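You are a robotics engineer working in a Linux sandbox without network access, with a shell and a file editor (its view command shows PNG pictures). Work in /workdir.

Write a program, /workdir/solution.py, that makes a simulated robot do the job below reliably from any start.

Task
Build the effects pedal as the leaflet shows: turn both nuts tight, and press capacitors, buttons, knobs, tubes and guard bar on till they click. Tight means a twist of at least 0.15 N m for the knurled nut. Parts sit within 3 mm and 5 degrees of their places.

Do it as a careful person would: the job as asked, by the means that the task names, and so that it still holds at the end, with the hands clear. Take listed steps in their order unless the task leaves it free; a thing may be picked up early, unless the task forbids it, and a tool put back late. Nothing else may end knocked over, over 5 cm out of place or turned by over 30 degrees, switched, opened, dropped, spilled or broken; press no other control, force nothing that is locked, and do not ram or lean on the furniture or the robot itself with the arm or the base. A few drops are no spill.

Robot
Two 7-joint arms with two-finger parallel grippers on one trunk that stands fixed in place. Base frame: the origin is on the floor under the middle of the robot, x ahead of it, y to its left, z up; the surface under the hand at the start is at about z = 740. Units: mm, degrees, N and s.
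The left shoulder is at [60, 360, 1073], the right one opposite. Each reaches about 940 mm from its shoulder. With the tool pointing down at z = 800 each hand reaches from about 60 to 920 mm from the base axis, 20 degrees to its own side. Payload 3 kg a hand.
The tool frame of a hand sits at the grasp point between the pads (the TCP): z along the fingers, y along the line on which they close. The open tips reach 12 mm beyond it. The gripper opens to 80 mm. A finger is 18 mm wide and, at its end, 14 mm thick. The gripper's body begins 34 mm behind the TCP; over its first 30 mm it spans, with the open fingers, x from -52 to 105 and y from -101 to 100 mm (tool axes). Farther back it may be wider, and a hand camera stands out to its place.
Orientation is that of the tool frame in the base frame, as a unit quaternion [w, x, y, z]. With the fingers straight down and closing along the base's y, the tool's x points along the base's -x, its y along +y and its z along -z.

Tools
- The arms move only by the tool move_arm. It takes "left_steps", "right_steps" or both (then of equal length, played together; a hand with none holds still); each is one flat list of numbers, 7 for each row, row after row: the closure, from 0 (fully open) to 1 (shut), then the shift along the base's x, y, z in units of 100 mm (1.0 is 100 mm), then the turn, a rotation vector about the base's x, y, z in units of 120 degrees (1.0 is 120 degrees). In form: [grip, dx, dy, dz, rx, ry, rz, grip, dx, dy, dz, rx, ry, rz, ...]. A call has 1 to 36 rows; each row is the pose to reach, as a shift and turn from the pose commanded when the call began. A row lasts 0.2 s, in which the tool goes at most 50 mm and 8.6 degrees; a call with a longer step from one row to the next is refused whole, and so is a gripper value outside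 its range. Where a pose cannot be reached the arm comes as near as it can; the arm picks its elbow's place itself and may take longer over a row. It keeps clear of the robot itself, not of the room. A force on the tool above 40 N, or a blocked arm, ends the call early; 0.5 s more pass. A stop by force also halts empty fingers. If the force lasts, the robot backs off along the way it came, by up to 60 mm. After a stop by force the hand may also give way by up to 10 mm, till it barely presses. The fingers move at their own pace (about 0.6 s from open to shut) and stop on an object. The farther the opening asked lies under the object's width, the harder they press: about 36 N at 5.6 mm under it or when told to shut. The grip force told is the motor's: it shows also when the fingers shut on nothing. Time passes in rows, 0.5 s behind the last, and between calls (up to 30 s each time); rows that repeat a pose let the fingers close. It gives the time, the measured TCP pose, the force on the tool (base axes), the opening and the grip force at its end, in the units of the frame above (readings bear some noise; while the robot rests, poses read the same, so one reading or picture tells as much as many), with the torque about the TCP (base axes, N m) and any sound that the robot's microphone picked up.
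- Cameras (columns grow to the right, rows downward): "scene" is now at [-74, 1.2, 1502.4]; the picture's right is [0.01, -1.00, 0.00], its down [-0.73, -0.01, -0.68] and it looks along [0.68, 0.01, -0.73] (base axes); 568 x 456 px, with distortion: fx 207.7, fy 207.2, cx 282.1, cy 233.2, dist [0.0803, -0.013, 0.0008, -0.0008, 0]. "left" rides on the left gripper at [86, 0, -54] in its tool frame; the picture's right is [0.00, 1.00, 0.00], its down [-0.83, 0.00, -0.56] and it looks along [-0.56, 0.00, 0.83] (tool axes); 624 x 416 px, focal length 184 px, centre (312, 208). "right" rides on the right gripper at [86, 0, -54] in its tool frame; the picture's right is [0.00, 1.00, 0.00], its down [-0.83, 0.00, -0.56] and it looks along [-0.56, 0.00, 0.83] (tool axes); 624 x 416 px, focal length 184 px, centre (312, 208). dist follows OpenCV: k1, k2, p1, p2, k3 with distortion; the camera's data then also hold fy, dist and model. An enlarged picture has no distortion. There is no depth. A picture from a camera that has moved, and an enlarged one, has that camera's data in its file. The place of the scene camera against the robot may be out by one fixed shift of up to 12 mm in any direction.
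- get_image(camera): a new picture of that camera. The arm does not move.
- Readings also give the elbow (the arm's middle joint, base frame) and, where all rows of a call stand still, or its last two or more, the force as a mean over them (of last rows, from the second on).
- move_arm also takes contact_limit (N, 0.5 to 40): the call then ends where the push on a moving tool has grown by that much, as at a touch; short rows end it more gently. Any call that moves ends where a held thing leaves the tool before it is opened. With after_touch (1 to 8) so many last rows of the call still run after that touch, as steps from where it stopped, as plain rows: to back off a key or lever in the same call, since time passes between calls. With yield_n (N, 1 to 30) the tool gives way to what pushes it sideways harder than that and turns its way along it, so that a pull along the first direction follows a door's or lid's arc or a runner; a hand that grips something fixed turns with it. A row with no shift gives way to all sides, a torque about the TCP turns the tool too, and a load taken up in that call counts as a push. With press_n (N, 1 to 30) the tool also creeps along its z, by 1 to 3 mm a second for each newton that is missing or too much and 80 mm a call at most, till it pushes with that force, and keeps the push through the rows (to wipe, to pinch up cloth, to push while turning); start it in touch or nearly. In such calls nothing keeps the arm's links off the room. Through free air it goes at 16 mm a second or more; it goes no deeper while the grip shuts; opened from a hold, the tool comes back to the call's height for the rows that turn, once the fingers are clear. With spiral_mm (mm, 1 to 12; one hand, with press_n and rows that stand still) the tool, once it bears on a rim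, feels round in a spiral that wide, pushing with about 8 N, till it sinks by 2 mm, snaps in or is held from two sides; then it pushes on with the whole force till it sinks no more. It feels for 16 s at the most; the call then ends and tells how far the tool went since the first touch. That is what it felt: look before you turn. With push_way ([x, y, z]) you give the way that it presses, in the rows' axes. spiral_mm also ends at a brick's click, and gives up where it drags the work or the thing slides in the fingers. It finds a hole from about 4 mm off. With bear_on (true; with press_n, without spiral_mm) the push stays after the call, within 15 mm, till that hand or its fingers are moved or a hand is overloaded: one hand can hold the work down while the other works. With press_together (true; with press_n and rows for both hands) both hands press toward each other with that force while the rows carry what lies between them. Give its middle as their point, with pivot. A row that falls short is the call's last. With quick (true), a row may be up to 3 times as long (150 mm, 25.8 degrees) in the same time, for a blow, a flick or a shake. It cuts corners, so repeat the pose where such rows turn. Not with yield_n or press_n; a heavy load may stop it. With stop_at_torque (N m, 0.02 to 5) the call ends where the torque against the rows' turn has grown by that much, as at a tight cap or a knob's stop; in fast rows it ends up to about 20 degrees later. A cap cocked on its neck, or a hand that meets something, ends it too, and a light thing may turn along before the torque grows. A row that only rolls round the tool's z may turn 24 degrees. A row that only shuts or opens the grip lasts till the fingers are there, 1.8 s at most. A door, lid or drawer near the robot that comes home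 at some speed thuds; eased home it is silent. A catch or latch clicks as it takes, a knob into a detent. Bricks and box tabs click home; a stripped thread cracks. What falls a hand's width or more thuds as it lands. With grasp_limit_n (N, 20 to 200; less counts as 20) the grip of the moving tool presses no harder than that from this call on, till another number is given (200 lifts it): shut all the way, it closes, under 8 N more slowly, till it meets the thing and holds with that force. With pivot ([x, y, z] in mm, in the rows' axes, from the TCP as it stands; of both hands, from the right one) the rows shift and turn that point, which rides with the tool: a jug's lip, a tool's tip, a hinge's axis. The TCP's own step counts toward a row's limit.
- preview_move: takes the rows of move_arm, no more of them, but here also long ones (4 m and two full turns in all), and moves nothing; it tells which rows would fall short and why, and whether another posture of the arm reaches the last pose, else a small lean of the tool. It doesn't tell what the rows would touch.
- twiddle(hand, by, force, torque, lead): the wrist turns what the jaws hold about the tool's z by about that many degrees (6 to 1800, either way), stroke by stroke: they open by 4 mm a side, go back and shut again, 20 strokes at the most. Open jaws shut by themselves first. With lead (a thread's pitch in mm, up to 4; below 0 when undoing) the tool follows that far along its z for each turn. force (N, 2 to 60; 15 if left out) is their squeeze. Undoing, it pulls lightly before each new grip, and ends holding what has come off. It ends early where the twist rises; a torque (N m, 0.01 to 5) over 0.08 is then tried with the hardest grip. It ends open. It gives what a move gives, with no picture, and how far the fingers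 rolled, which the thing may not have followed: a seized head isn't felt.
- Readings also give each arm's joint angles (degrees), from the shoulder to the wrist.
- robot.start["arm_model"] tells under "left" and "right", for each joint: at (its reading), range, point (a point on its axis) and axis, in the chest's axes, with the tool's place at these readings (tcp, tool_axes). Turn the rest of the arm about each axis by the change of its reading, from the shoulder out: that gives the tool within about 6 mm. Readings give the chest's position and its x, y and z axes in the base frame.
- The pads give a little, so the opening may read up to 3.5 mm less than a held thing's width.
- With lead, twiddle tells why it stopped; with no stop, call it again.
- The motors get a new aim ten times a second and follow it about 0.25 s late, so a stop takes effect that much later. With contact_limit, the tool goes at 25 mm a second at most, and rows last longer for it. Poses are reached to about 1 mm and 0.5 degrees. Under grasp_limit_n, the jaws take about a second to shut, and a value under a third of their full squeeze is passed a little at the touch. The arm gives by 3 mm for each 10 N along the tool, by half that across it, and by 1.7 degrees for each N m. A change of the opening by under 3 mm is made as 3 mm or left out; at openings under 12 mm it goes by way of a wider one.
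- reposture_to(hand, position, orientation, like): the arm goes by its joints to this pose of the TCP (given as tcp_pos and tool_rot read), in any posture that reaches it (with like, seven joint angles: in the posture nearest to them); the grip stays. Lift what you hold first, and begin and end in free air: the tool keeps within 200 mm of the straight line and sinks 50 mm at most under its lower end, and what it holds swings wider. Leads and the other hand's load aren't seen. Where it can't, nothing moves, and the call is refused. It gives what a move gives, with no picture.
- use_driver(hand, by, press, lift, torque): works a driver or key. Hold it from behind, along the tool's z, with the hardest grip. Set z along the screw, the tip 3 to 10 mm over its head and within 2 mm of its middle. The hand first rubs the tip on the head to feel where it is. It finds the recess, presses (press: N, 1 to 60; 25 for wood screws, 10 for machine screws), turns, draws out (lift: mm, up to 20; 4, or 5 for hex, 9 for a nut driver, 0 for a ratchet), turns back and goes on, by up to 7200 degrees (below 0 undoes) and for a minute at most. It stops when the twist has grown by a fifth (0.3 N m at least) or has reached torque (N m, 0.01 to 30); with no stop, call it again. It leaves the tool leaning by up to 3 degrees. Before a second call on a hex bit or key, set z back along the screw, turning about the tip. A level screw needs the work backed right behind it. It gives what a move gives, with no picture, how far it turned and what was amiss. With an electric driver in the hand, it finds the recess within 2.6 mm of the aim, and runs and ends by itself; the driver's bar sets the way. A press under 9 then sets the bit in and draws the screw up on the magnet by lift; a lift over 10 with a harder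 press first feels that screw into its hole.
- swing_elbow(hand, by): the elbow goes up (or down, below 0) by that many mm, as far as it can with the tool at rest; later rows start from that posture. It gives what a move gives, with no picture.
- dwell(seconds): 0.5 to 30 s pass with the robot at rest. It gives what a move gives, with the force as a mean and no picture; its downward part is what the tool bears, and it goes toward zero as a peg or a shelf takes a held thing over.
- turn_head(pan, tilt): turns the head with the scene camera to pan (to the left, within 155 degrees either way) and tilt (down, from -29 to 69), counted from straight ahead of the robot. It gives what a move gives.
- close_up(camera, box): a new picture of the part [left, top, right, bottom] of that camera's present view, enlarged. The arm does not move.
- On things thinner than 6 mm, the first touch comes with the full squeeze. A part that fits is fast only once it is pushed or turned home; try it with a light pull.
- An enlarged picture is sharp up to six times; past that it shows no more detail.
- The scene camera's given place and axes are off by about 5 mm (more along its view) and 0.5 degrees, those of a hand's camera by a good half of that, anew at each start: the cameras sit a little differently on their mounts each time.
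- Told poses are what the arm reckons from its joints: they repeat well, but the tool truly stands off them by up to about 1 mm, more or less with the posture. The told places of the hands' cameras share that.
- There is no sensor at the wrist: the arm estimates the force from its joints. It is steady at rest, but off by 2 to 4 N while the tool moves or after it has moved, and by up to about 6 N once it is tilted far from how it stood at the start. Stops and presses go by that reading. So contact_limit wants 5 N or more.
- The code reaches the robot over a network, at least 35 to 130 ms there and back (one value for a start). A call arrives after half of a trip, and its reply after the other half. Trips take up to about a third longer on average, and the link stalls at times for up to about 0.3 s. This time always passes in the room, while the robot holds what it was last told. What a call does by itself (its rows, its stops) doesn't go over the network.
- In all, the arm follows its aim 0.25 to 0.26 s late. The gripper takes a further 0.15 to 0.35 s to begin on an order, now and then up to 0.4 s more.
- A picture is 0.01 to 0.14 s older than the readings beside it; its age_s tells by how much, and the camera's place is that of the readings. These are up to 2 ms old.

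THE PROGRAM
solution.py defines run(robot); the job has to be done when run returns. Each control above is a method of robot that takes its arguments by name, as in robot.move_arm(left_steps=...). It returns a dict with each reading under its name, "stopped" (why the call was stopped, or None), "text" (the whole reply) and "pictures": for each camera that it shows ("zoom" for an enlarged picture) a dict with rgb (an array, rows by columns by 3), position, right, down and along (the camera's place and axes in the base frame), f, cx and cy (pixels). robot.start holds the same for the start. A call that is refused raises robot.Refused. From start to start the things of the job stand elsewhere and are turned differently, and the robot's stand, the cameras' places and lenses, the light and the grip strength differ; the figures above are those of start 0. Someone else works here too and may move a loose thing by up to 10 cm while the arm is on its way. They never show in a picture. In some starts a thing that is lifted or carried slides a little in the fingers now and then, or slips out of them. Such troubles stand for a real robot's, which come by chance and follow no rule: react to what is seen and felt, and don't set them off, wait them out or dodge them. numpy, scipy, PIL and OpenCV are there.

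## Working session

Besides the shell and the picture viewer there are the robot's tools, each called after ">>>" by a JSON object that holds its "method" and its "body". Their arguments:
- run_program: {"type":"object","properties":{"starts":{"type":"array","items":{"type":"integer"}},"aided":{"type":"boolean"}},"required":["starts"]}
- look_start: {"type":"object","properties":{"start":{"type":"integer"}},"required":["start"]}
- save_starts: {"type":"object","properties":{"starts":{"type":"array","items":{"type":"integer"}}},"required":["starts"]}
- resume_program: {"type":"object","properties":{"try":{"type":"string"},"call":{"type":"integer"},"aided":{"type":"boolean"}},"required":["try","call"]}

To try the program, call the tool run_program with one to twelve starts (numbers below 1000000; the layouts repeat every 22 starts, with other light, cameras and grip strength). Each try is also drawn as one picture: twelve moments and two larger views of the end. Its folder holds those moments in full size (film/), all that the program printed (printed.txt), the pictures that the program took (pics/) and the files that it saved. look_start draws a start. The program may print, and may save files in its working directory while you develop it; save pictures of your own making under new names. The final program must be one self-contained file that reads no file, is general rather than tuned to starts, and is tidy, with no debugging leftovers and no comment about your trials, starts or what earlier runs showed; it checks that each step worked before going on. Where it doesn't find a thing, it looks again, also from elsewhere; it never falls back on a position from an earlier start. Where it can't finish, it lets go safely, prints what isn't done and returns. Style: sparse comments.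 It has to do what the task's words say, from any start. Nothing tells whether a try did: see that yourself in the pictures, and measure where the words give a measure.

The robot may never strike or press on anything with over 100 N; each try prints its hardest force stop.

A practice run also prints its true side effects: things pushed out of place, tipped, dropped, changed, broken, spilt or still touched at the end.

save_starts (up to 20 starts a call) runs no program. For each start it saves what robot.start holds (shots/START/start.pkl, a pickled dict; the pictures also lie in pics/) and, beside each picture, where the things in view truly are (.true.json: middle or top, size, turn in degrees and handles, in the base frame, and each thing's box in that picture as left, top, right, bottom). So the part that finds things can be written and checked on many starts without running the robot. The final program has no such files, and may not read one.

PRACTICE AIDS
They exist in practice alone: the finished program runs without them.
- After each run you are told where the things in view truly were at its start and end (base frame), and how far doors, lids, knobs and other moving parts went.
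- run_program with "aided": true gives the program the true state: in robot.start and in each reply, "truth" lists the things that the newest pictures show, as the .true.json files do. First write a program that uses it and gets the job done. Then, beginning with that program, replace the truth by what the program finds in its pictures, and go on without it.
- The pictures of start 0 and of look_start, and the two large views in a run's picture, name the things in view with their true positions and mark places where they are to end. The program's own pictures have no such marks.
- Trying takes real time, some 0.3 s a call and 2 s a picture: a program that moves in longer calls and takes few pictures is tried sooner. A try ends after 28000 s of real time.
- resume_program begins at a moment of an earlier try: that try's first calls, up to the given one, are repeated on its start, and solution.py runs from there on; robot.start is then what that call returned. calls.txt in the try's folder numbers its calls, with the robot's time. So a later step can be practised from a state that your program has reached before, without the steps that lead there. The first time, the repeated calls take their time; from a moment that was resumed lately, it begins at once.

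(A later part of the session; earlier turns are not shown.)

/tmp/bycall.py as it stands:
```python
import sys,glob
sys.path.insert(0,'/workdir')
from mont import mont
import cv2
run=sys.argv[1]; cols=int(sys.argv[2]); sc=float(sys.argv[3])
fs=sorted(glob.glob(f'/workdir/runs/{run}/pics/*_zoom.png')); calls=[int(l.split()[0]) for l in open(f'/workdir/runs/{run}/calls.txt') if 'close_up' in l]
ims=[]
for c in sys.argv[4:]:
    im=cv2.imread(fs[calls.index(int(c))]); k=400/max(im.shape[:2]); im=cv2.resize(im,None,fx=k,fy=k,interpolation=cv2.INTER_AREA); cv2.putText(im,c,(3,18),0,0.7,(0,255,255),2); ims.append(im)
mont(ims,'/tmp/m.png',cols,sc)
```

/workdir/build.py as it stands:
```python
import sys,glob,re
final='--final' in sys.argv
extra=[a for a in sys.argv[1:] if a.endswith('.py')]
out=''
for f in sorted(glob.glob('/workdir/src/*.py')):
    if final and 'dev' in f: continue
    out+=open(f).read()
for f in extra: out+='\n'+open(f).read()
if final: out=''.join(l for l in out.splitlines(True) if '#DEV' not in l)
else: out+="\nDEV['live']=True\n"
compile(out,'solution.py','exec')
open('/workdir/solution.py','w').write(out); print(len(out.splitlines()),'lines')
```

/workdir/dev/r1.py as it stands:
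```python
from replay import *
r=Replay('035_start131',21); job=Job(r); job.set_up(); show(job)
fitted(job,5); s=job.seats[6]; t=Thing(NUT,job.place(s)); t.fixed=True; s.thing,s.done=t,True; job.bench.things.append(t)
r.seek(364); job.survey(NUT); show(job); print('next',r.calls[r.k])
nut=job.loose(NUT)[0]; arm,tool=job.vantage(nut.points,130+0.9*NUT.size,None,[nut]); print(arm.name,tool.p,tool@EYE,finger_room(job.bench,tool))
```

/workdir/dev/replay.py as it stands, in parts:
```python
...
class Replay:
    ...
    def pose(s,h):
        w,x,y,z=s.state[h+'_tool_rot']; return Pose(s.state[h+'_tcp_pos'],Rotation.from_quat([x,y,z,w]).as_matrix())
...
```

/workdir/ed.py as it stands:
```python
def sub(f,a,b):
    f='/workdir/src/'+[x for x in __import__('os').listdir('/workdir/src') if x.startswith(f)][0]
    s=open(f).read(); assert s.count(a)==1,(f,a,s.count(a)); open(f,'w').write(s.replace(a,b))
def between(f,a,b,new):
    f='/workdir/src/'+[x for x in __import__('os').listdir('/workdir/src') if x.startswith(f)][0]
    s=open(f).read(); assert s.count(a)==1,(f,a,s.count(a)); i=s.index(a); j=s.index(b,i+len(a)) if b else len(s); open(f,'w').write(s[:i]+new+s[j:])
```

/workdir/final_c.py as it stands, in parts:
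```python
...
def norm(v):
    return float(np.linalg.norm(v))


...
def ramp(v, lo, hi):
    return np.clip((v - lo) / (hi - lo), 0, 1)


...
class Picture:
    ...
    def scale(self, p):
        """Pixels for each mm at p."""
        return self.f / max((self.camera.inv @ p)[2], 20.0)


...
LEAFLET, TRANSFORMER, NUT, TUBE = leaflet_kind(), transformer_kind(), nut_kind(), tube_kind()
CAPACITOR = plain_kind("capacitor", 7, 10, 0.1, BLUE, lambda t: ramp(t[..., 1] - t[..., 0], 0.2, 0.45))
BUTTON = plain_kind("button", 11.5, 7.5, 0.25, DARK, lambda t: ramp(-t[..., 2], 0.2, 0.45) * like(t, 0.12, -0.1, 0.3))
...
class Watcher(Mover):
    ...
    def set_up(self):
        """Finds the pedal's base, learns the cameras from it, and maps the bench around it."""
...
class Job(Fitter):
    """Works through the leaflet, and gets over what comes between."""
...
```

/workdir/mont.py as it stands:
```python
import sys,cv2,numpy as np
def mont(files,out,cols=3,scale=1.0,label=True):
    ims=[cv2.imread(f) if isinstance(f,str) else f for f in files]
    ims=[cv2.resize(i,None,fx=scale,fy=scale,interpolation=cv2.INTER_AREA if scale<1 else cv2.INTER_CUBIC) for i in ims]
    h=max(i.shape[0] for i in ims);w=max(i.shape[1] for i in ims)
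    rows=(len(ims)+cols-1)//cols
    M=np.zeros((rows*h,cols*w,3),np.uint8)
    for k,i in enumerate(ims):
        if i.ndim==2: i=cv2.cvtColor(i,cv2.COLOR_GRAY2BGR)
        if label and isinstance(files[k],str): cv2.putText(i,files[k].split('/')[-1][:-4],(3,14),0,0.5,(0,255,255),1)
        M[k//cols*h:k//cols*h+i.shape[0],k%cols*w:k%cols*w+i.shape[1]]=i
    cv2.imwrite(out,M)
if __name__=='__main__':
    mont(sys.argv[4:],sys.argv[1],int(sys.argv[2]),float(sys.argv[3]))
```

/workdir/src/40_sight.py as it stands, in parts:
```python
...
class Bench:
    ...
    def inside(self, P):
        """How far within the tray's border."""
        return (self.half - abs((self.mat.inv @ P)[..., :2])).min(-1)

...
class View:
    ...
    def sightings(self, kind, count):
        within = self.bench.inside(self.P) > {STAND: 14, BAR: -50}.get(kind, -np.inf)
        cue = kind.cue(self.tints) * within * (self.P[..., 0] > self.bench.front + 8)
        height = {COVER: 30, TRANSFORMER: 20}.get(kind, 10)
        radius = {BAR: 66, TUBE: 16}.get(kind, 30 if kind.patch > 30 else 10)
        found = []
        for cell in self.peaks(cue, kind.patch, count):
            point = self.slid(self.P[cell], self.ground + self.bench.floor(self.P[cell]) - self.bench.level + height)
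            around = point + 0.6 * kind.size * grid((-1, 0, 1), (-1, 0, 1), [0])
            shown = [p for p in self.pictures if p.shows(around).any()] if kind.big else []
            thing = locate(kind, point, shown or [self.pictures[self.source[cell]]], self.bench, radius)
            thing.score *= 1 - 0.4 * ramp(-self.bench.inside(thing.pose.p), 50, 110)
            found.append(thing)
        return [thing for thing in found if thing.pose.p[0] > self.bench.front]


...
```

```bash
cd /workdir && cp -r src src_bak_035 && cat > /tmp/e.py <<'E'
from ed import *
sub('35','''lambda t: ramp(t[..., 1] - t[..., 0], 0.2, 0.45))''','''lambda t: ramp(t[..., 1] - t[..., 0], 0.2, 0.45) * ramp(t[..., 1], 0, 0.15))''')
sub('40','''            thing.score *= 1 - 0.4 * ramp(-self.bench.inside(thing.pose.p), 50, 110)
''','''            coarse = ramp(self.pictures[self.source[cell]].scale(point), 1.1, 0.7) * (kind in (NUT, TUBE))
            thing.score *= 1 - 0.45 * max(coarse, ramp(-self.bench.inside(thing.pose.p), 50, 110))
''')
E
PYTHONPATH=/workdir python /tmp/e.py && python build.py && cd dev && cat > r5.py <<'E'
from replay import *
import sys
lib.log=lambda *a:None
for run in sys.argv[1:]:
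    n=int(run.split('start')[1])
    r=Replay(run,n%22); job=Job(r)
    old=lib.__dict__.setdefault('_loc',lib.locate); allc=[]
    def loc(kind,point,pictures,bench,radius):
        th=old(kind,point,pictures,bench,radius); th.pic=pictures[0]; allc.append(th); return th
    lib.locate=loc
    try: job.set_up()
    except Exception as e: print(run,'EXC',e); continue
    s=''
    for t in job.bench.things:
        if t.kind.round or t.kind is TRANSFORMER:
            rv=[c for c in allc if c.kind is not t.kind and norm(c.pose.p-t.pose.p)<10]
            b=max(rv,key=lambda c:c.score,default=None)
            if t.score<0.7 or b and b.score>min(t.score-0.15,0.58): s+=f' | {t.kind.name[:4]} {t.score:.2f} {t.pose.p.round()}'+(f' vs {b.kind.name[:4]} {b.score:.2f}' if b else '')
    false=[c for c in allc if c.score>0.45 and c.kind.round and not any(norm(c.pose.p-t.pose.p)<12 for t in job.bench.things)]
    print(run,s,' FALSE:',[(c.kind.name[:4],round(float(c.score),2),c.pose.p.round().tolist()) for c in false],flush=True)
E
time (ls ../runs | grep -E '^03[35]' | xargs -P 2 -n 6 sh -c 'OMP_NUM_THREADS=1 python r5.py "$@" 2>&1' _ ); python r1.py | tail -8
```

```text
2606 lines
033_start112  | tube 1.24 [458. -31. 760.] vs butt 0.60 | butt 0.91 [ 402. -171.  748.] vs tube 0.67 | nut 0.98 [ 568. -244.  754.] vs butt 0.85  FALSE: [('butt', 0.64, [711.0, -53.0, 757.0]), ('butt', 0.52, [461.0, -43.0, 757.0]), ('tube', 0.47, [446.0, -113.0, 776.0]), ('tube', 0.51, [563.0, -232.0, 759.0]), ('tube', 0.56, [446.0, -130.0, 776.0]), ('tube', 0.56, [408.0, -178.0, 767.0])]
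033_start118   FALSE: [('butt', 0.62, [500.0, 51.0, 757.0]), ('butt', 0.52, [497.0, -68.0, 761.0]), ('butt', 0.51, [503.0, 48.0, 761.0]), ('tube', 0.58, [481.0, -201.0, 776.0])]
033_start113  | tube 1.15 [ 405. -313.  751.] vs butt 0.63 | tube 1.10 [737. -72. 760.] vs butt 0.74  FALSE: [('tube', 0.45, [679.0, 17.0, 759.0]), ('tube', 0.61, [725.0, -61.0, 776.0]), ('tube', 0.64, [586.0, -125.0, 776.0]), ('tube', 0.51, [456.0, -160.0, 776.0])]
033_start119  | tube 1.10 [546. -75. 760.] vs butt 0.72  FALSE: [('tube', 0.51, [335.0, -80.0, 777.0]), ('tube', 0.6, [288.0, -177.0, 777.0]), ('tube', 0.6, [334.0, -101.0, 777.0]), ('nut', 0.65, [289.0, -293.0, 762.0]), ('nut', 0.66, [264.0, -298.0, 753.0]), ('tube', 0.51, [548.0, 238.0, 777.0]), ('tube', 0.45, [548.0, 233.0, 761.0]), ('tube', 0.51, [413.0, 149.0, 760.0])]
033_start114  | tube 1.17 [ 486. -132.  760.] vs butt 0.78 | nut 0.91 [733. -70. 754.] vs butt 0.60  FALSE: [('tube', 0.69, [481.0, -110.0, 776.0]), ('tube', 0.68, [618.0, -308.0, 776.0]), ('tube', 0.59, [504.0, -246.0, 776.0])]
033_start120  | tube 1.05 [ 657. -154.  759.] vs butt 0.78 | nut 0.98 [728. -56. 754.] vs butt 0.75  FALSE: [('tube', 0.56, [617.0, 84.0, 776.0]), ('tube', 0.72, [624.0, -50.0, 776.0]), ('tube', 0.52, [620.0, 58.0, 776.0])]
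033_start115  | tube 1.04 [ 684. -171.  760.] vs butt 0.77  FALSE: [('tube', 0.65, [528.0, -87.0, 777.0])]
033_start121  | tube 1.09 [ 743. -202.  759.] vs butt 0.71 | tube 1.05 [603. -59. 760.] vs butt 0.70 | tran 0.64 [495. -68. 756.]  FALSE: [('butt', 0.58, [590.0, -66.0, 761.0]), ('butt', 0.69, [614.0, -55.0, 761.0]), ('tube', 0.61, [547.0, -173.0, 776.0]), ('tube', 0.61, [627.0, -53.0, 760.0])]
033_start116  | tube 1.08 [ 786. -133.  760.] vs butt 0.76  FALSE: [('butt', 0.53, [770.0, -137.0, 761.0])]
033_start122  | tube 1.08 [ 809. -138.  760.] vs butt 0.78 | crea 0.87 [ 667. -168.  759.] vs nut 0.65  FALSE: [('butt', 0.48, [799.0, -148.0, 757.0]), ('tube', 0.51, [605.0, 116.0, 777.0]), ('tube', 0.65, [793.0, -209.0, 776.0]), ('tube', 0.65, [589.0, -213.0, 776.0])]
033_start117  | tube 1.19 [ 798. -277.  759.] vs butt 0.64 | tube 1.10 [ 669. -256.  759.] vs butt 0.68 | nut 0.97 [ 595. -203.  754.] vs butt 0.64  FALSE: [('tube', 0.48, [492.0, 134.0, 776.0]), ('tube', 0.56, [589.0, -196.0, 776.0]), ('tube', 0.65, [510.0, -148.0, 776.0])]
033_start123  | crea 0.76 [ 548. -163.  749.] vs nut 0.62  FALSE: [('butt', 0.73, [882.0, -128.0, 761.0]), ('butt', 0.71, [849.0, -60.0, 761.0]), ('butt', 0.49, [872.0, -48.0, 761.0]), ('butt', 0.67, [873.0, -53.0, 757.0]), ('tube', 0.6, [570.0, 8.0, 776.0]), ('tube', 0.6, [744.0, -232.0, 776.0]), ('tube', 0.48, [571.0, -13.0, 776.0])]
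035_start101  | tube 1.13 [862. -57. 760.] vs butt 0.62  FALSE: [('butt', 0.69, [850.0, -62.0, 761.0]), ('butt', 0.63, [873.0, -52.0, 757.0]), ('tube', 0.7, [571.0, 6.0, 777.0]), ('tube', 0.62, [744.0, -231.0, 777.0])]
035_start128   FALSE: [('butt', 0.49, [613.0, -59.0, 761.0]), ('butt', 0.63, [594.0, -110.0, 761.0]), ('tube', 0.69, [605.0, -69.0, 760.0]), ('tube', 0.58, [681.0, -184.0, 776.0]), ('tube', 0.66, [617.0, -59.0, 776.0])]
035_start115  | tube 1.09 [ 684. -171.  760.] vs butt 0.79 | tube 1.06 [ 582. -120.  760.] vs butt 0.59  FALSE: [('tube', 0.68, [529.0, -88.0, 777.0]), ('tube', 0.63, [602.0, -125.0, 777.0])]
035_start129  | tube 1.20 [564.  -7. 760.] vs butt 0.78 | tube 1.19 [ 662. -119.  759.] vs butt 0.83  FALSE: [('butt', 0.81, [647.0, -111.0, 760.0]), ('tube', 0.57, [516.0, 46.0, 776.0]), ('tube', 0.48, [657.0, -46.0, 759.0]), ('tube', 0.62, [520.0, 30.0, 776.0])]
035_start124  | tube 1.06 [ 493. -243.  760.] vs butt 0.68 | nut 0.90 [701. -92. 754.] vs butt 0.71  FALSE: [('butt', 0.66, [591.0, -220.0, 761.0]), ('tube', 0.56, [592.0, -222.0, 760.0]), ('tube', 0.66, [427.0, -50.0, 777.0]), ('crea', 0.57, [736.0, -243.0, 759.0])]
035_start130  | tube 1.16 [486.  64. 760.] vs butt 0.71 | tube 1.16 [633. -48. 760.] vs butt 0.71 | nut 0.91 [785. -10. 755.] vs butt 0.66 | crea 0.59 [ 787. -201.  760.] vs nut 0.33  FALSE: [('butt', 0.58, [617.0, -47.0, 762.0]), ('butt', 0.75, [489.0, 53.0, 757.0]), ('tube', 0.56, [572.0, 206.0, 777.0]), ('tube', 0.58, [514.0, -117.0, 777.0]), ('tube', 0.48, [576.0, 185.0, 777.0])]
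035_start125  | tube 1.24 [521.  37. 760.] vs butt 0.66 | tube 1.08 [563. -80. 760.] vs butt 0.74 | crea 0.83 [573. -32. 758.] vs nut 0.70  FALSE: [('butt', 0.57, [576.0, -88.0, 761.0]), ('teal', 0.64, [513.0, -68.0, 749.0]), ('tube', 0.52, [611.0, 21.0, 776.0]), ('tube', 0.63, [592.0, -202.0, 777.0]), ('tube', 0.55, [629.0, 7.0, 760.0])]
035_start131  | tube 1.13 [ 628. -226.  759.] vs butt 0.63 | tube 1.05 [ 577. -292.  759.] vs butt 0.79  FALSE: [('butt', 0.51, [641.0, -232.0, 760.0]), ('yell', 0.46, [556.0, -168.0, 758.0]), ('tube', 0.59, [580.0, 73.0, 776.0]), ('tube', 0.58, [621.0, -199.0, 759.0]), ('tube', 0.52, [619.0, -198.0, 759.0]), ('tube', 0.72, [648.0, -231.0, 776.0])]
035_start126  | tube 1.13 [ 520. -128.  759.] vs butt 0.81 | tube 1.06 [590. -15. 759.] vs butt 0.74  FALSE: [('butt', 0.58, [604.0, -25.0, 761.0]), ('tube', 0.63, [595.0, -69.0, 776.0])]
035_start132  | tube 1.12 [ 485. -102.  760.] vs butt 0.67 | capa 0.60 [724.  54. 756.]  FALSE: [('butt', 0.52, [474.0, -112.0, 761.0]), ('butt', 0.58, [686.0, -277.0, 761.0]), ('tube', 0.54, [475.0, -106.0, 777.0]), ('tube', 0.67, [659.0, -327.0, 776.0]), ('tube', 0.59, [680.0, -278.0, 777.0]), ('yell', 0.62, [801.0, -271.0, 749.0])]
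035_start127  | tube 1.13 [592. -68. 759.] vs butt 0.70 | nut 0.59 [ 509. -102.  745.]  FALSE: [('butt', 0.51, [693.0, -179.0, 761.0]), ('butt', 0.65, [590.0, -83.0, 760.0]), ('tube', 0.66, [678.0, -125.0, 776.0]), ('tube', 0.48, [788.0, -35.0, 776.0]), ('crea', 0.47, [513.0, -83.0, 758.0])]
035_start133  | tube 1.10 [512.  80. 759.] vs butt 0.60 | crea 0.90 [708.  86. 757.] vs nut 0.61  FALSE: [('butt', 0.56, [518.0, 65.0, 761.0]), ('tube', 0.45, [709.0, -51.0, 776.0]), ('tube', 0.54, [403.0, -66.0, 767.0])]
    button 1.0 [ 628. -189.  756.] [ 0. -0.  1.] 
    button 1.0 [589.  68. 757.] [-0. -0.  1.] 
    yellow knob 0.97 [ 551. -152.  757.] [-0.1 -0.2  1. ] 
    teal knob 0.79 [ 709. -163.  758.] [-0.1 -0.   1. ] 
    cream knob 0.8 [ 666. -230.  757.] [-0. -0.  1.] 
    nut 0.83 [ 724. -309.  760.] [-0.9  0.4  0.2] 
next 399
right [ 711.82 -319.13  851.54] [ 646.17 -374.21  905.34] 16.0
real	3m23.731s
user	6m30.337s
sys	0m1.101s
```

```bash
cd /workdir/runs && for s in 127 129 132; do echo == $s; cat 035_start$s/printed.txt; done; for r in 033_*; do echo == $r; cat $r/printed.txt; done
```

```text
== 127
Setback: the nut is not where it was seen.
Setback: the nut is not where it was seen.
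Setback: the button is not where it was seen.
The pedal is built.
== 129
Setback: the cream knob does not go into its place.
The pedal is built.
== 132
Setback: the fingers met something beside the cover.
Setback: the fingers met something beside the teal knob.
The pedal is built.
== 033_start112
Setback: the nut is not where it was seen.
Setback: the button seems to have moved.
Setback: the guard bar slipped out of the right hand.
The pedal is built.
== 033_start113
The pedal is built.
== 033_start114
The pedal is built.
== 033_start115
Setback: the transformer seems to have moved.
Setback: the transformer is not where it was seen.
Setback: the capacitor slipped out of the right hand.
Setback: there is no way to take the capacitor.
Setback: there is no way to take the capacitor.
Setback: there is no way to take the capacitor.
Setback: there is no way to take the capacitor.
Setback: there is no way to take the capacitor.
Setback: there is no way to take the capacitor.
Setback: there is no way to take the capacitor.
Setback: there is no way to take the capacitor.
Setback: there is no way to take the capacitor.
Setback: there is no way to take the capacitor.
Setback: there is no way to take the capacitor.
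Setback: there is no way to take the capacitor.
Setback: there is no way to take the capacitor.
Setback: there is no way to take the capacitor.
Setback: there is no way to take the capacitor.
Setback: there is no way to take the capacitor.
Setback: there is no way to take the capacitor.
Setback: there is no way to take the capacitor.
Stopped: the capacitor could not be fitted.
Not done: capacitor, capacitor, cover, nut, nut, button, button, cream knob, yellow knob, teal knob, tube, tube, guard bar
== 033_start116
Setback: the circuit board seems to have moved.
Setback: the circuit board is not where it was seen.
The pedal is built.
== 033_start117
The pedal is built.
== 033_start118
Setback: the nut slipped out of the right hand.
Setback: the nut slipped out of the right hand.
The pedal is built.
== 033_start119
The pedal is built.
== 033_start120
The pedal is built.
== 033_start121
The pedal is built.
== 033_start122
Setback: the transformer is not where it was seen.
The pedal is built.
== 033_start123
Setback: the yellow knob is not where it was seen.
The pedal is built.
```

```bash
cd /workdir/dev && python r1.py | grep -E 'stock|diverged' | sed 's/tube.*cream//' ; cd ../runs; for s in 127 132; do echo == $s; grep close_up 035_start$s/calls.txt | awk '{printf "%s ", $1}'; echo; done; sed -n 1,12p 035_start132/calls.txt; cat ../src/50_plans.py
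```

```text
stock guard 1.00 [ 738. -288.  792.] circu 0.82 [543. 204. 755.] trans 0.95 [775.  59. 760.] cover 0.96 [690. 185. 749.]  0.75 [ 666. -230.  757.]
stock guard 0.58 [ 738. -288.  792.]
stock guard 1.00 [ 738. -288.  792.]  0.80 [ 666. -230.  757.] nut 0.56 [ 454. -326.  752.]
stock guard 1.00 [ 738. -288.  792.]  0.80 [ 666. -230.  757.] nut 0.56 [ 454. -326.  752.]
  (diverged at call 390 [ 751.52 -298.66  823.76] [583.41 -55.59 856.81] )
stock guard 1.00 [ 738. -288.  792.]  0.80 [ 666. -230.  757.] nut 0.56 [ 454. -326.  752.]
  (diverged at call 397 [ 762.64 -299.46  824.78] [641.55  13.7  856.81] )
stock guard 1.00 [ 738. -288.  792.]  0.80 [ 666. -230.  757.] nut 0.83 [ 724. -309.  760.]
== 127
3 4 7 8 11 12 15 16 17 18 19 22 23 24 25 26 29 30 31 32 35 36 37 38 41 42 43 44 47 48 49 50 52 54 64 73 75 85 86 88 89 96 98 100 110 111 113 114 121 124 126 136 139 150 151 153 154 166 168 170 180 183 194 195 197 198 214 217 219 229 230 232 239 243 245 255 263 266 276 277 279 280 349 351 353 355 356 357 358 361 362 363 364 367 368 369 370 373 374 375 376 378 381 384 387 389 391 392 393 394 397 398 399 400 402 404 407 417 418 420 421 496 498 500 510 511 513 514 524 526 528 530 533 534 535 536 539 540 541 542 544 546 556 557 559 560 571 573 575 585 586 588 589 600 602 604 614 615 617 618 627 629 631 641 642 644 645 660 662 664 674 677 688 689 691 692 704 707 709 719 722 735 736 738 739 751 756 758 768 769 771 772 786 
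== 132
3 4 7 8 11 12 15 16 17 18 19 22 23 24 25 26 29 30 31 32 35 36 37 38 41 43 53 54 56 57 64 66 68 78 79 81 82 89 91 93 103 111 113 123 126 137 138 140 141 158 160 163 173 176 187 188 190 191 202 204 210 218 220 221 222 223 226 227 228 229 232 234 244 245 247 254 258 260 270 271 273 274 355 357 359 369 370 372 373 446 448 450 460 461 463 464 474 476 478 488 489 491 492 502 504 506 516 517 519 520 530 532 534 544 545 547 548 558 560 562 564 572 575 576 577 578 581 582 583 584 586 588 598 607 610 620 623 636 637 639 640 647 649 652 662 665 676 677 679 680 692 694 696 706 714 716 726 729 740 741 743 744 756 759 761 771 772 774 775 788 
1 1.8 s move_arm
2 3.6 s move_arm
3 3.7 s close_up
4 6.6 s close_up
5 12.1 s move_arm
6 14.8 s move_arm
7 14.9 s close_up
8 15.1 s close_up
9 19.8 s move_arm
10 23.4 s move_arm
11 23.5 s close_up
12 23.6 s close_up


# ---------------------------------------------------------------- grasps and plans

HOVER = 42
AWKWARD = 14


class Grasp:
    """The tool's pose in a part's frame, the part's width between the pads, and which way is up in that frame.
    Tipped is how the tool leans when it lets go, if the part is to topple then."""

    def __init__(self, hold, width, cost, gaps=(10, 5), up=Z):
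        self.hold, self.width, self.cost, self.gaps, self.up = hold, width, cost, gaps, up
        self.tipped, self.in_holes = None, False
        self.least = width - 4.5

    def way_out(self, tool):
        return -tool.axis if self.in_holes else rise(tool)


class Seat:
    """A part's place on its host. The part first meets the host at entry above that place, and is past every rim at play.
    It finds its way in from up to catch aside. The camera takes it for farther off in the hand than it is, by bias."""

    def __init__(self, kind, host, place, entry, play, catch=1.2, bias=0.7):
        self.kind, self.host, self.place = kind, host, Pose(place)
        self.entry, self.play, self.catch, self.bias = entry, play, catch, bias
        self.snaps = kind not in (BOARD, TRANSFORMER, COVER, NUT)
        self.thing, self.done, self.tries = None, False, 0


def leaflet_steps():
    steps = [(BOARD, BASE, [(26, 0, 18.4)], 9, 1.6, 1.2, 0),
             (TRANSFORMER, BASE, [(-34, 0, 23.5)], 7, 2.7, 1.2, 0),
             (CAPACITOR, BOARD, [(14, 53 * s, 12) for s in SIDES], 5, 2.9, 0.6, 1.1),
             (COVER, BASE, [(0, 0, 6.3)], 62, 2.7, 1.2, 0),
             (NUT, BASE, [(*at, 52.8) for at in SWITCHES], 20, 8.5),
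             (BUTTON, BASE, [(*at, 68.5) for at in SWITCHES], 7, 4),
             (CREAM_KNOB, BOARD, [(-19, 44, 40)], 11, 4.5),
             (YELLOW_KNOB, BOARD, [(-19, 0, 40)], 11, 4.5),
             (TEAL_KNOB, BOARD, [(-19, -44, 40)], 11, 4.5),
             (TUBE, BOARD, [(14, 24 * s, 42) for s in SIDES], 15, 5.2),
             (BAR, COVER, [(40, 0, 78)], 8, 5.2, 1.6, 0.5)]
    return [Seat(kind, host, place, *fit) for kind, host, places, *fit in steps for place in places]


def pad_reach(R, direction):
    """How far the pads stand out from the TCP in a direction."""
    P = finger_points(0)
    return float(((P[P[:, 2] > -8] * vec(1, 0, 1)) @ R.T @ direction).max())


def from_above(point, width, yaw, lean, cost, gaps=(10, 5)):
    """A grasp from a part's top whose lowest pad corner is level with the point."""
    R = turn(Z, yaw) @ turn(Y, lean) @ DOWN
    return Grasp(Pose(vec(*point) + pad_reach(R, -Z) * Z, R), width, cost + abs(lean) / 10, gaps)


def from_side(kind, R, cost, offset=(0, 0, 0)):
    """A grasp of a round part that lies with its x down. One that is askew may turn the part square."""
    along, length, diameter = abs(R[2, 1]), 2 * kind.half + 3 * (kind is TUBE), 2 * kind.radius
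    across = np.sqrt(1 - min(along, 1) ** 2)
    width = (diameter + 2 * PAD * along) / across if kind is TUBE and along < 0.9 else length * along + diameter * across
    grasp = Grasp(Pose(vec(*offset) + (kind.radius - 1.6 - pad_reach(R, X)) * X, R), width, cost, up=-X)
    if min(along, across) > 0.1:
        grasp.least = min(length, diameter) - 4.5
    return grasp


def by_rods(places, leans):
    """Grasps of the bar as it lies with its x down, at places given as y, z and yaw."""
    return [Grasp(Pose(vec(depth - pad_reach(R, X), y, z), R), 8, abs(lean) / 8 + (7 - depth) / 2, (16, 8), -X)
            for y, z, yaw in places for lean in leans for depth in (7, 4.5, 2.6)
            for R in [turn(X, yaw) @ SIDEWAYS @ turn(Y, lean)]]


def through_holes(yaw, lean):
    """The cover, by the web between the holes for the tubes."""
    R = turn(Z, yaw) @ turn(Y, lean) @ DOWN
    grasp = Grasp(Pose(vec(40, 0, 40.5) - 6 * R[:, 2], R), 30, abs(lean) / 4, [4])
    grasp.in_holes = True
    return grasp


SIDEWAYS = np.array([-Z, Y, X]).T


def over_bar(lean, cost):
    R = turn(Y, lean) @ downward(90)
    grasp = Grasp(Pose(19 * Z - 3 * R[:, 2], R), 8, cost, [14])
    grasp.tipped = turn(X, 30 if R[0, 2] > 0 else -30)
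    return grasp


@cache
def taking_grasps(kind):
    """For the top of a part that the other hand holds out."""
    if kind is BAR:
        return seating_grasps(kind)[:3]
    return [from_above((0, 0, 1), 2 * kind.radius, 0, lean, 0) for lean in ([0] if kind is NUT else [0, 10, 20])]


@cache
def giving_grasps(kind):
    """For the lower half of a lying part."""
    if kind is BAR:
        return by_rods([(58 * s, -8, 0) for s in SIDES], (0, -12, 12))
    return [from_side(kind, R, lean / 8, (0, 0, -1 - pad_reach(R, Z)))
            for lean in (0, 12) for R in [SIDEWAYS @ turn(Y, -lean)]]


@cache
def seating_grasps(kind):
    leans = (0, -10, 10, -20, 20, -30, 30)
    if kind is BOARD:
        return [from_above((14, 0, 8.5), 70, yaw, lean, 0) for yaw in (0, 180) for lean in leans]
    if kind is COVER:
        return [through_holes(180, lean) for lean in (0, -8, 8, -16, 16)]
    if kind is TRANSFORMER:
        return [from_above((0, 0, z), width, yaw, lean, z / 4) for width, yaw in ((30, 90), (40, 0))
                for z in (0, 3, 5) for lean in leans]
    if kind is BAR:
        return [over_bar(lean, abs(lean) / 10) for lean in leans]
    feet = {CAPACITOR: (7.5, 11), NUT: (1.6, 3), BUTTON: (2.5, 5), TUBE: [28]}.get(kind, (3, 6))
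    return [from_above((0, 0, foot - kind.half), 2 * kind.radius, 0, lean, (foot - feet[0]) / 3)
            for foot in feet for lean in ([0] if kind is NUT else leans)]


@cache
def pressing_grasps(kind):
    """The shut fingertips on a part's top."""
    top = kind.points[:, 2].max() + 1.5
    return [from_above((0, 0, top), 0, 90, lean, 0, [0]) for lean in (0, -10, 10, -20, 20, -30, 30)]


@cache
def fetching_grasps(kind):
    """Every grasp that serves to carry a part elsewhere."""
    leans, offsets = (0, -12, 12, -24, 24, -34, 34, -44, 44), (0, -5, 5)
    if kind is TRANSFORMER:
        return [from_above(x * heading(yaw) + z * Z, width, yaw, lean, (z + 6 + abs(x)) / 3)
                for width, yaw in ((30, 90), (40, 0)) for z in (-6, 0, 4) for lean in leans for x in offsets]
    if kind is COVER:
        return seating_grasps(kind) + [through_holes(0, lean) for lean in (0, -8, 8)]
    if kind is BAR:
        places = [(58 * s, -8, yaw) for s in SIDES for yaw in (0, 180)] + list(grid((0, -32, 32), [19], (90, 270)))
        return [over_bar(lean, 6 - abs(lean) / 10) for lean in (-42, -30, -18, 18, 30, 42)] + by_rods(places, leans)
    if not kind.round:
        return seating_grasps(kind)
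    upright = [from_above((x, 0, foot - kind.half), 2 * kind.radius, 0, lean, (foot + abs(x)) / 3)
               for foot in (1.6, kind.half) for lean in leans for x in offsets]
    if kind is TUBE:
        sides = [(0, 0, offsets + (-12, 12)), (90, 3, [0])]
        sides += [(s * a, 2 + a / 15, (0, -7, 7)) for a in (15, 30, 45) for s in SIDES]
    else:
        sides = [(0, 0, offsets), (90, 1, offsets)]
        sides += [(a, 6 - abs(wrap(a - 45, 90)) / 10, [0] if 30 < a < 150 else offsets) for a in range(0, 180, 15) if a % 90]
    return upright + [from_side(kind, R, cost + abs(lean) / 10 + abs(x) / 3 + high / 2,
                                vec(-high, 0, x + 1.5) if kind is TUBE else turn(X, yaw) @ vec(-high, 0, x))
                      for side, cost, xs in sides for yaw in (side, side + 180) for lean in leans
                      for x in xs for high in (0, 2.5) for R in [turn(X, yaw) @ SIDEWAYS @ turn(Y, lean)]]


@cache
def righting_grasps(kind):
    """For a part that stands on a wrong face. Taken well aslant, it can be toppled onto the next one."""
    if kind is TRANSFORMER:
        faces = [(turn(axis, a), yaw + b, height, width, 12) for axis, yaw, height, width in ((Y, 0, 15, 40), (X, 90, 20, 30))
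                 for a in (-90, 90) for b in (0, 180)]
    else:
        faces = [(turn(X, 180), 0, kind.half, 2 * kind.radius, kind.radius)]
    grasps = []
    for up, yaw, height, width, thickness in faces:
        for lean in (44, 0, 20, -20):
            aside = max(0, 12 - thickness) * (lean > 40)
            grasp = from_above(aside * heading(yaw) + (max(-height, height - 22) + 1.6) * Z, width, yaw, lean, 8 * (lean < 40))
            grasp.hold, grasp.up = Pose(R=up.T) @ grasp.hold, up[2]
            grasp.tipped = turn(Y, -31 if kind is NUT else -27) if lean > 40 else None
            grasps.append(grasp)
    return grasps


def upset(thing):
    z = thing.pose.axis[2]
    return z < -0.6 if thing.kind.round else thing.kind is TRANSFORMER and z < 0.6


def alike(kind, pose):
    """The poses that a part of this kind can't be told from."""
    if kind.round and abs(pose.axis[2]) < 0.95:
        pose = Pose(pose.p, pose.R @ turn(Z, bearing(-pose.R[2])))
    step = 15 if kind.round else 180 if kind in (TRANSFORMER, BAR) else 360
    return [pose @ Pose(R=turn(Z, yaw)) for yaw in range(0, 360, step)]


def rise(tool):
    """The steepest way up between the pads."""
    return unit(Z - tool.R[:, 1] * tool.R[2, 1])


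def room(bench, tool, opening, ignore=(), own=None):
    """By how much the hand is clearer of everything than it has to be, in mm."""
    fingers, body = tool @ finger_points(round(opening)), tool @ BODY
    return min(4 * (bench.over_floor(fingers).min() - 0.8), bench.clearance(fingers, (own, *ignore)).min() - 1.2,
               bench.over_floor(body).min() - 4, bench.clearance(body, ignore).min() - 4)


def finger_room(bench, tool):
    """The same for fingers that open or shut there."""
    return min(room(bench, tool, opening) for opening in (0, 27, 54, 80))


def access(bench, tool, grasp, gaps, ignore=(), own=None):
    """The cost and the opening of coming down to a grasp."""
    best = np.inf, None
    for k, gap in enumerate(gaps):
        least = room(bench, tool, grasp.width + gap, ignore, own)
        for height, extra in ((0, 0), (8, gap), (20, gap), (HOVER, gap)):
            if least > 0:
                least = min(least, room(bench, tool.shifted(height * grasp.way_out(tool)), grasp.width + extra, ignore, own))
        if least > 0:
            best = min(best, (k + 3 * ramp(least, 3, 0), grasp.width + gap))
    return best


class Reach:
    """A way for an arm to have a part in a grasp."""

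    def __init__(self, cost, arm, grasp, pose, opening=None):
        self.cost, self.arm, self.grasp, self.pose, self.opening = cost, arm, grasp, pose, opening
        self.tool = pose @ grasp.hold


def best_reach(bench, choices, poses, gaps=None, ignore=(), own=None):
    """The cheapest reach among (arm, grasp, further cost) choices and the part's poses, or None."""
    options = [Reach(cost + arm.strain(pose @ grasp.hold), arm, grasp, pose)
               for arm, grasp, cost in choices for pose in poses if pose.R[2] @ grasp.hold.axis < -0.6]
    best = None
    for option in sorted(options, key=lambda o: o.cost):
        if option.cost >= (best.cost if best else np.inf):
            break
        cost, option.opening = access(bench, option.tool, option.grasp, gaps or option.grasp.gaps, ignore, own)
        option.cost += cost + option.arm.dread(option.tool)
        if own and np.isfinite(cost):
            eye = option.tool.shifted(HOVER * rise(option.tool)) @ EYE
            option.cost += 6 * bench.screened(option.pose @ own.kind.points, eye, [own])
        if option.cost < (best.cost if best else np.inf):
            best = option
    return best


class Planner:
    """Finds ways from where a part lies to one of some open seats."""

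    def __init__(self, bench, arms, thing, seats):
        self.bench, self.arms, self.thing, self.seats = bench, arms, thing, seats
        self.kind, self.known = thing.kind, {}

    def seating(self, arm, grasp):
        if (arm, grasp) not in self.known:
            poses = [pose for seat in self.seats for pose in alike(self.kind, seat)]
            ignore = [self.thing] + self.bench.of(BOARD) * (self.kind is COVER)
            self.known[arm, grasp] = best_reach(self.bench, [(arm, grasp, grasp.cost)], poses, [4.4], ignore)
        return self.known[arm, grasp]

    def taking(self, arm):
        """The best grasp in which to take the part from the other hand, and its cost.
        Where none gets it to a seat, it can still be stood on the mat and picked anew."""
        detour = np.inf if self.kind in (TUBE, BAR) else AWKWARD
        return min(((grasp, reach.cost if (reach := self.seating(arm, grasp)) else detour + grasp.cost)
                    for grasp in taking_grasps(self.kind)), key=lambda option: option[1])

    def lying(self, pose):
        return (self.kind.round or self.kind is BAR) and abs(pose.axis[2]) < 0.6

    def pick(self, pose):
        """The pick from which the part gets to a seat without being put down."""
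        if self.kind is TRANSFORMER and pose.axis[2] < 0:
            pose = flipped(pose)
        if self.lying(pose):
            choices = [(giver, grasp, grasp.cost + self.taking(taker)[1])
                       for giver, taker in (self.arms, self.arms[::-1]) for grasp in giving_grasps(self.kind)]
        else:
            choices = [(arm, grasp, seating.cost) for arm in self.arms for grasp in seating_grasps(self.kind)
                       if (seating := self.seating(arm, grasp))]
        return best_reach(self.bench, choices, alike(self.kind, pose), own=self.thing)


def fetching(bench, arms, thing):
    grasps = (righting_grasps if upset(thing) else fetching_grasps)(thing.kind)
    choices = [(arm, grasp, grasp.cost) for arm in arms for grasp in grasps]
    return best_reach(bench, choices, alike(thing.kind, thing.pose), own=thing)


def free_spots(bench, thing):
    """Points on bare mat with room for the thing, those that both arms reach well first."""
    under = (thing.distance(bench.cells + 5 * Z) < 20) & (bench.inside(bench.cells) > 4) & (thing.kind is COVER)
    bare = cv2.distanceTransform(np.pad(bench.bare | under, 1).astype(np.uint8), cv2.DIST_L2, 3)[1:-1, 1:-1] * CELL
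    P, bare = bench.cells[::10, ::10].reshape(-1, 3), bare[::10, ::10].ravel()
    radius = thing.kind.size * (0.5 if thing.kind.big else 1)
    spare = np.minimum(bare - 0.6 * radius, bench.clearance(P + 8 * Z, [thing], 120) - radius)
    cost = np.hypot(0.7 * (P[:, 0] - 540), P[:, 1]) / 50 + 5 * ramp(spare, 35, 5)
    spots = []
    for k in np.argsort(cost):
        if spare[k] > 5 and all(norm(P[k] - p) > 40 for p in spots):
            spots.append(P[k])
    return spots


def putting(bench, arm, grasp, thing, onward=None):
    """Where the arm can put down a part that it has in a grasp; best where onward(pose) finds a cheap next pick."""
    kind, found, topples = thing.kind, [], grasp.tipped is not None
    held = grasp.tipped @ DOWN @ grasp.hold.R.T if topples else swing(grasp.up, Z)
    flat, height = resting(kind, held)
    lift = max(1.5 - (grasp.hold @ finger_points(round(grasp.width) + 8) @ held[2]).min(),
               1.5 - (kind.points @ held[2]).min() if topples else height)
    for k, spot in enumerate(free_spots(bench, thing)[:25]):
        for yaw in range(0, 360, 45):
            rest = Pose(spot + height * Z, turn(Z, yaw) @ flat)
            there = Pose(spot + lift * Z, turn(Z, yaw) @ held)
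            if bench.clearance(rest @ kind.points, [thing]).min() > 4:
                reach = best_reach(bench, [(arm, grasp, k / 3)], [there], [4 if grasp.in_holes else 6], [thing])
                following = reach and (onward(rest) if onward else reach)
                if following:
                    reach.cost += following.cost
                    found.append(reach)
        if len(found) > 5:
            break
    return min(found, key=lambda reach: reach.cost, default=None)
```

```bash
cd /workdir && python /tmp/bycall.py 035_start127 4 1 353 355 356 358 378 381 384 387 389 391 402 404 407 526 528 530 533 544 546 556 && cp /tmp/m.png /tmp/m1.png && python /tmp/bycall.py 035_start132 4 1 202 204 210 218 232 234 244 558 560 562 564 572 586 588 598 607
```

```text
(no output)
```

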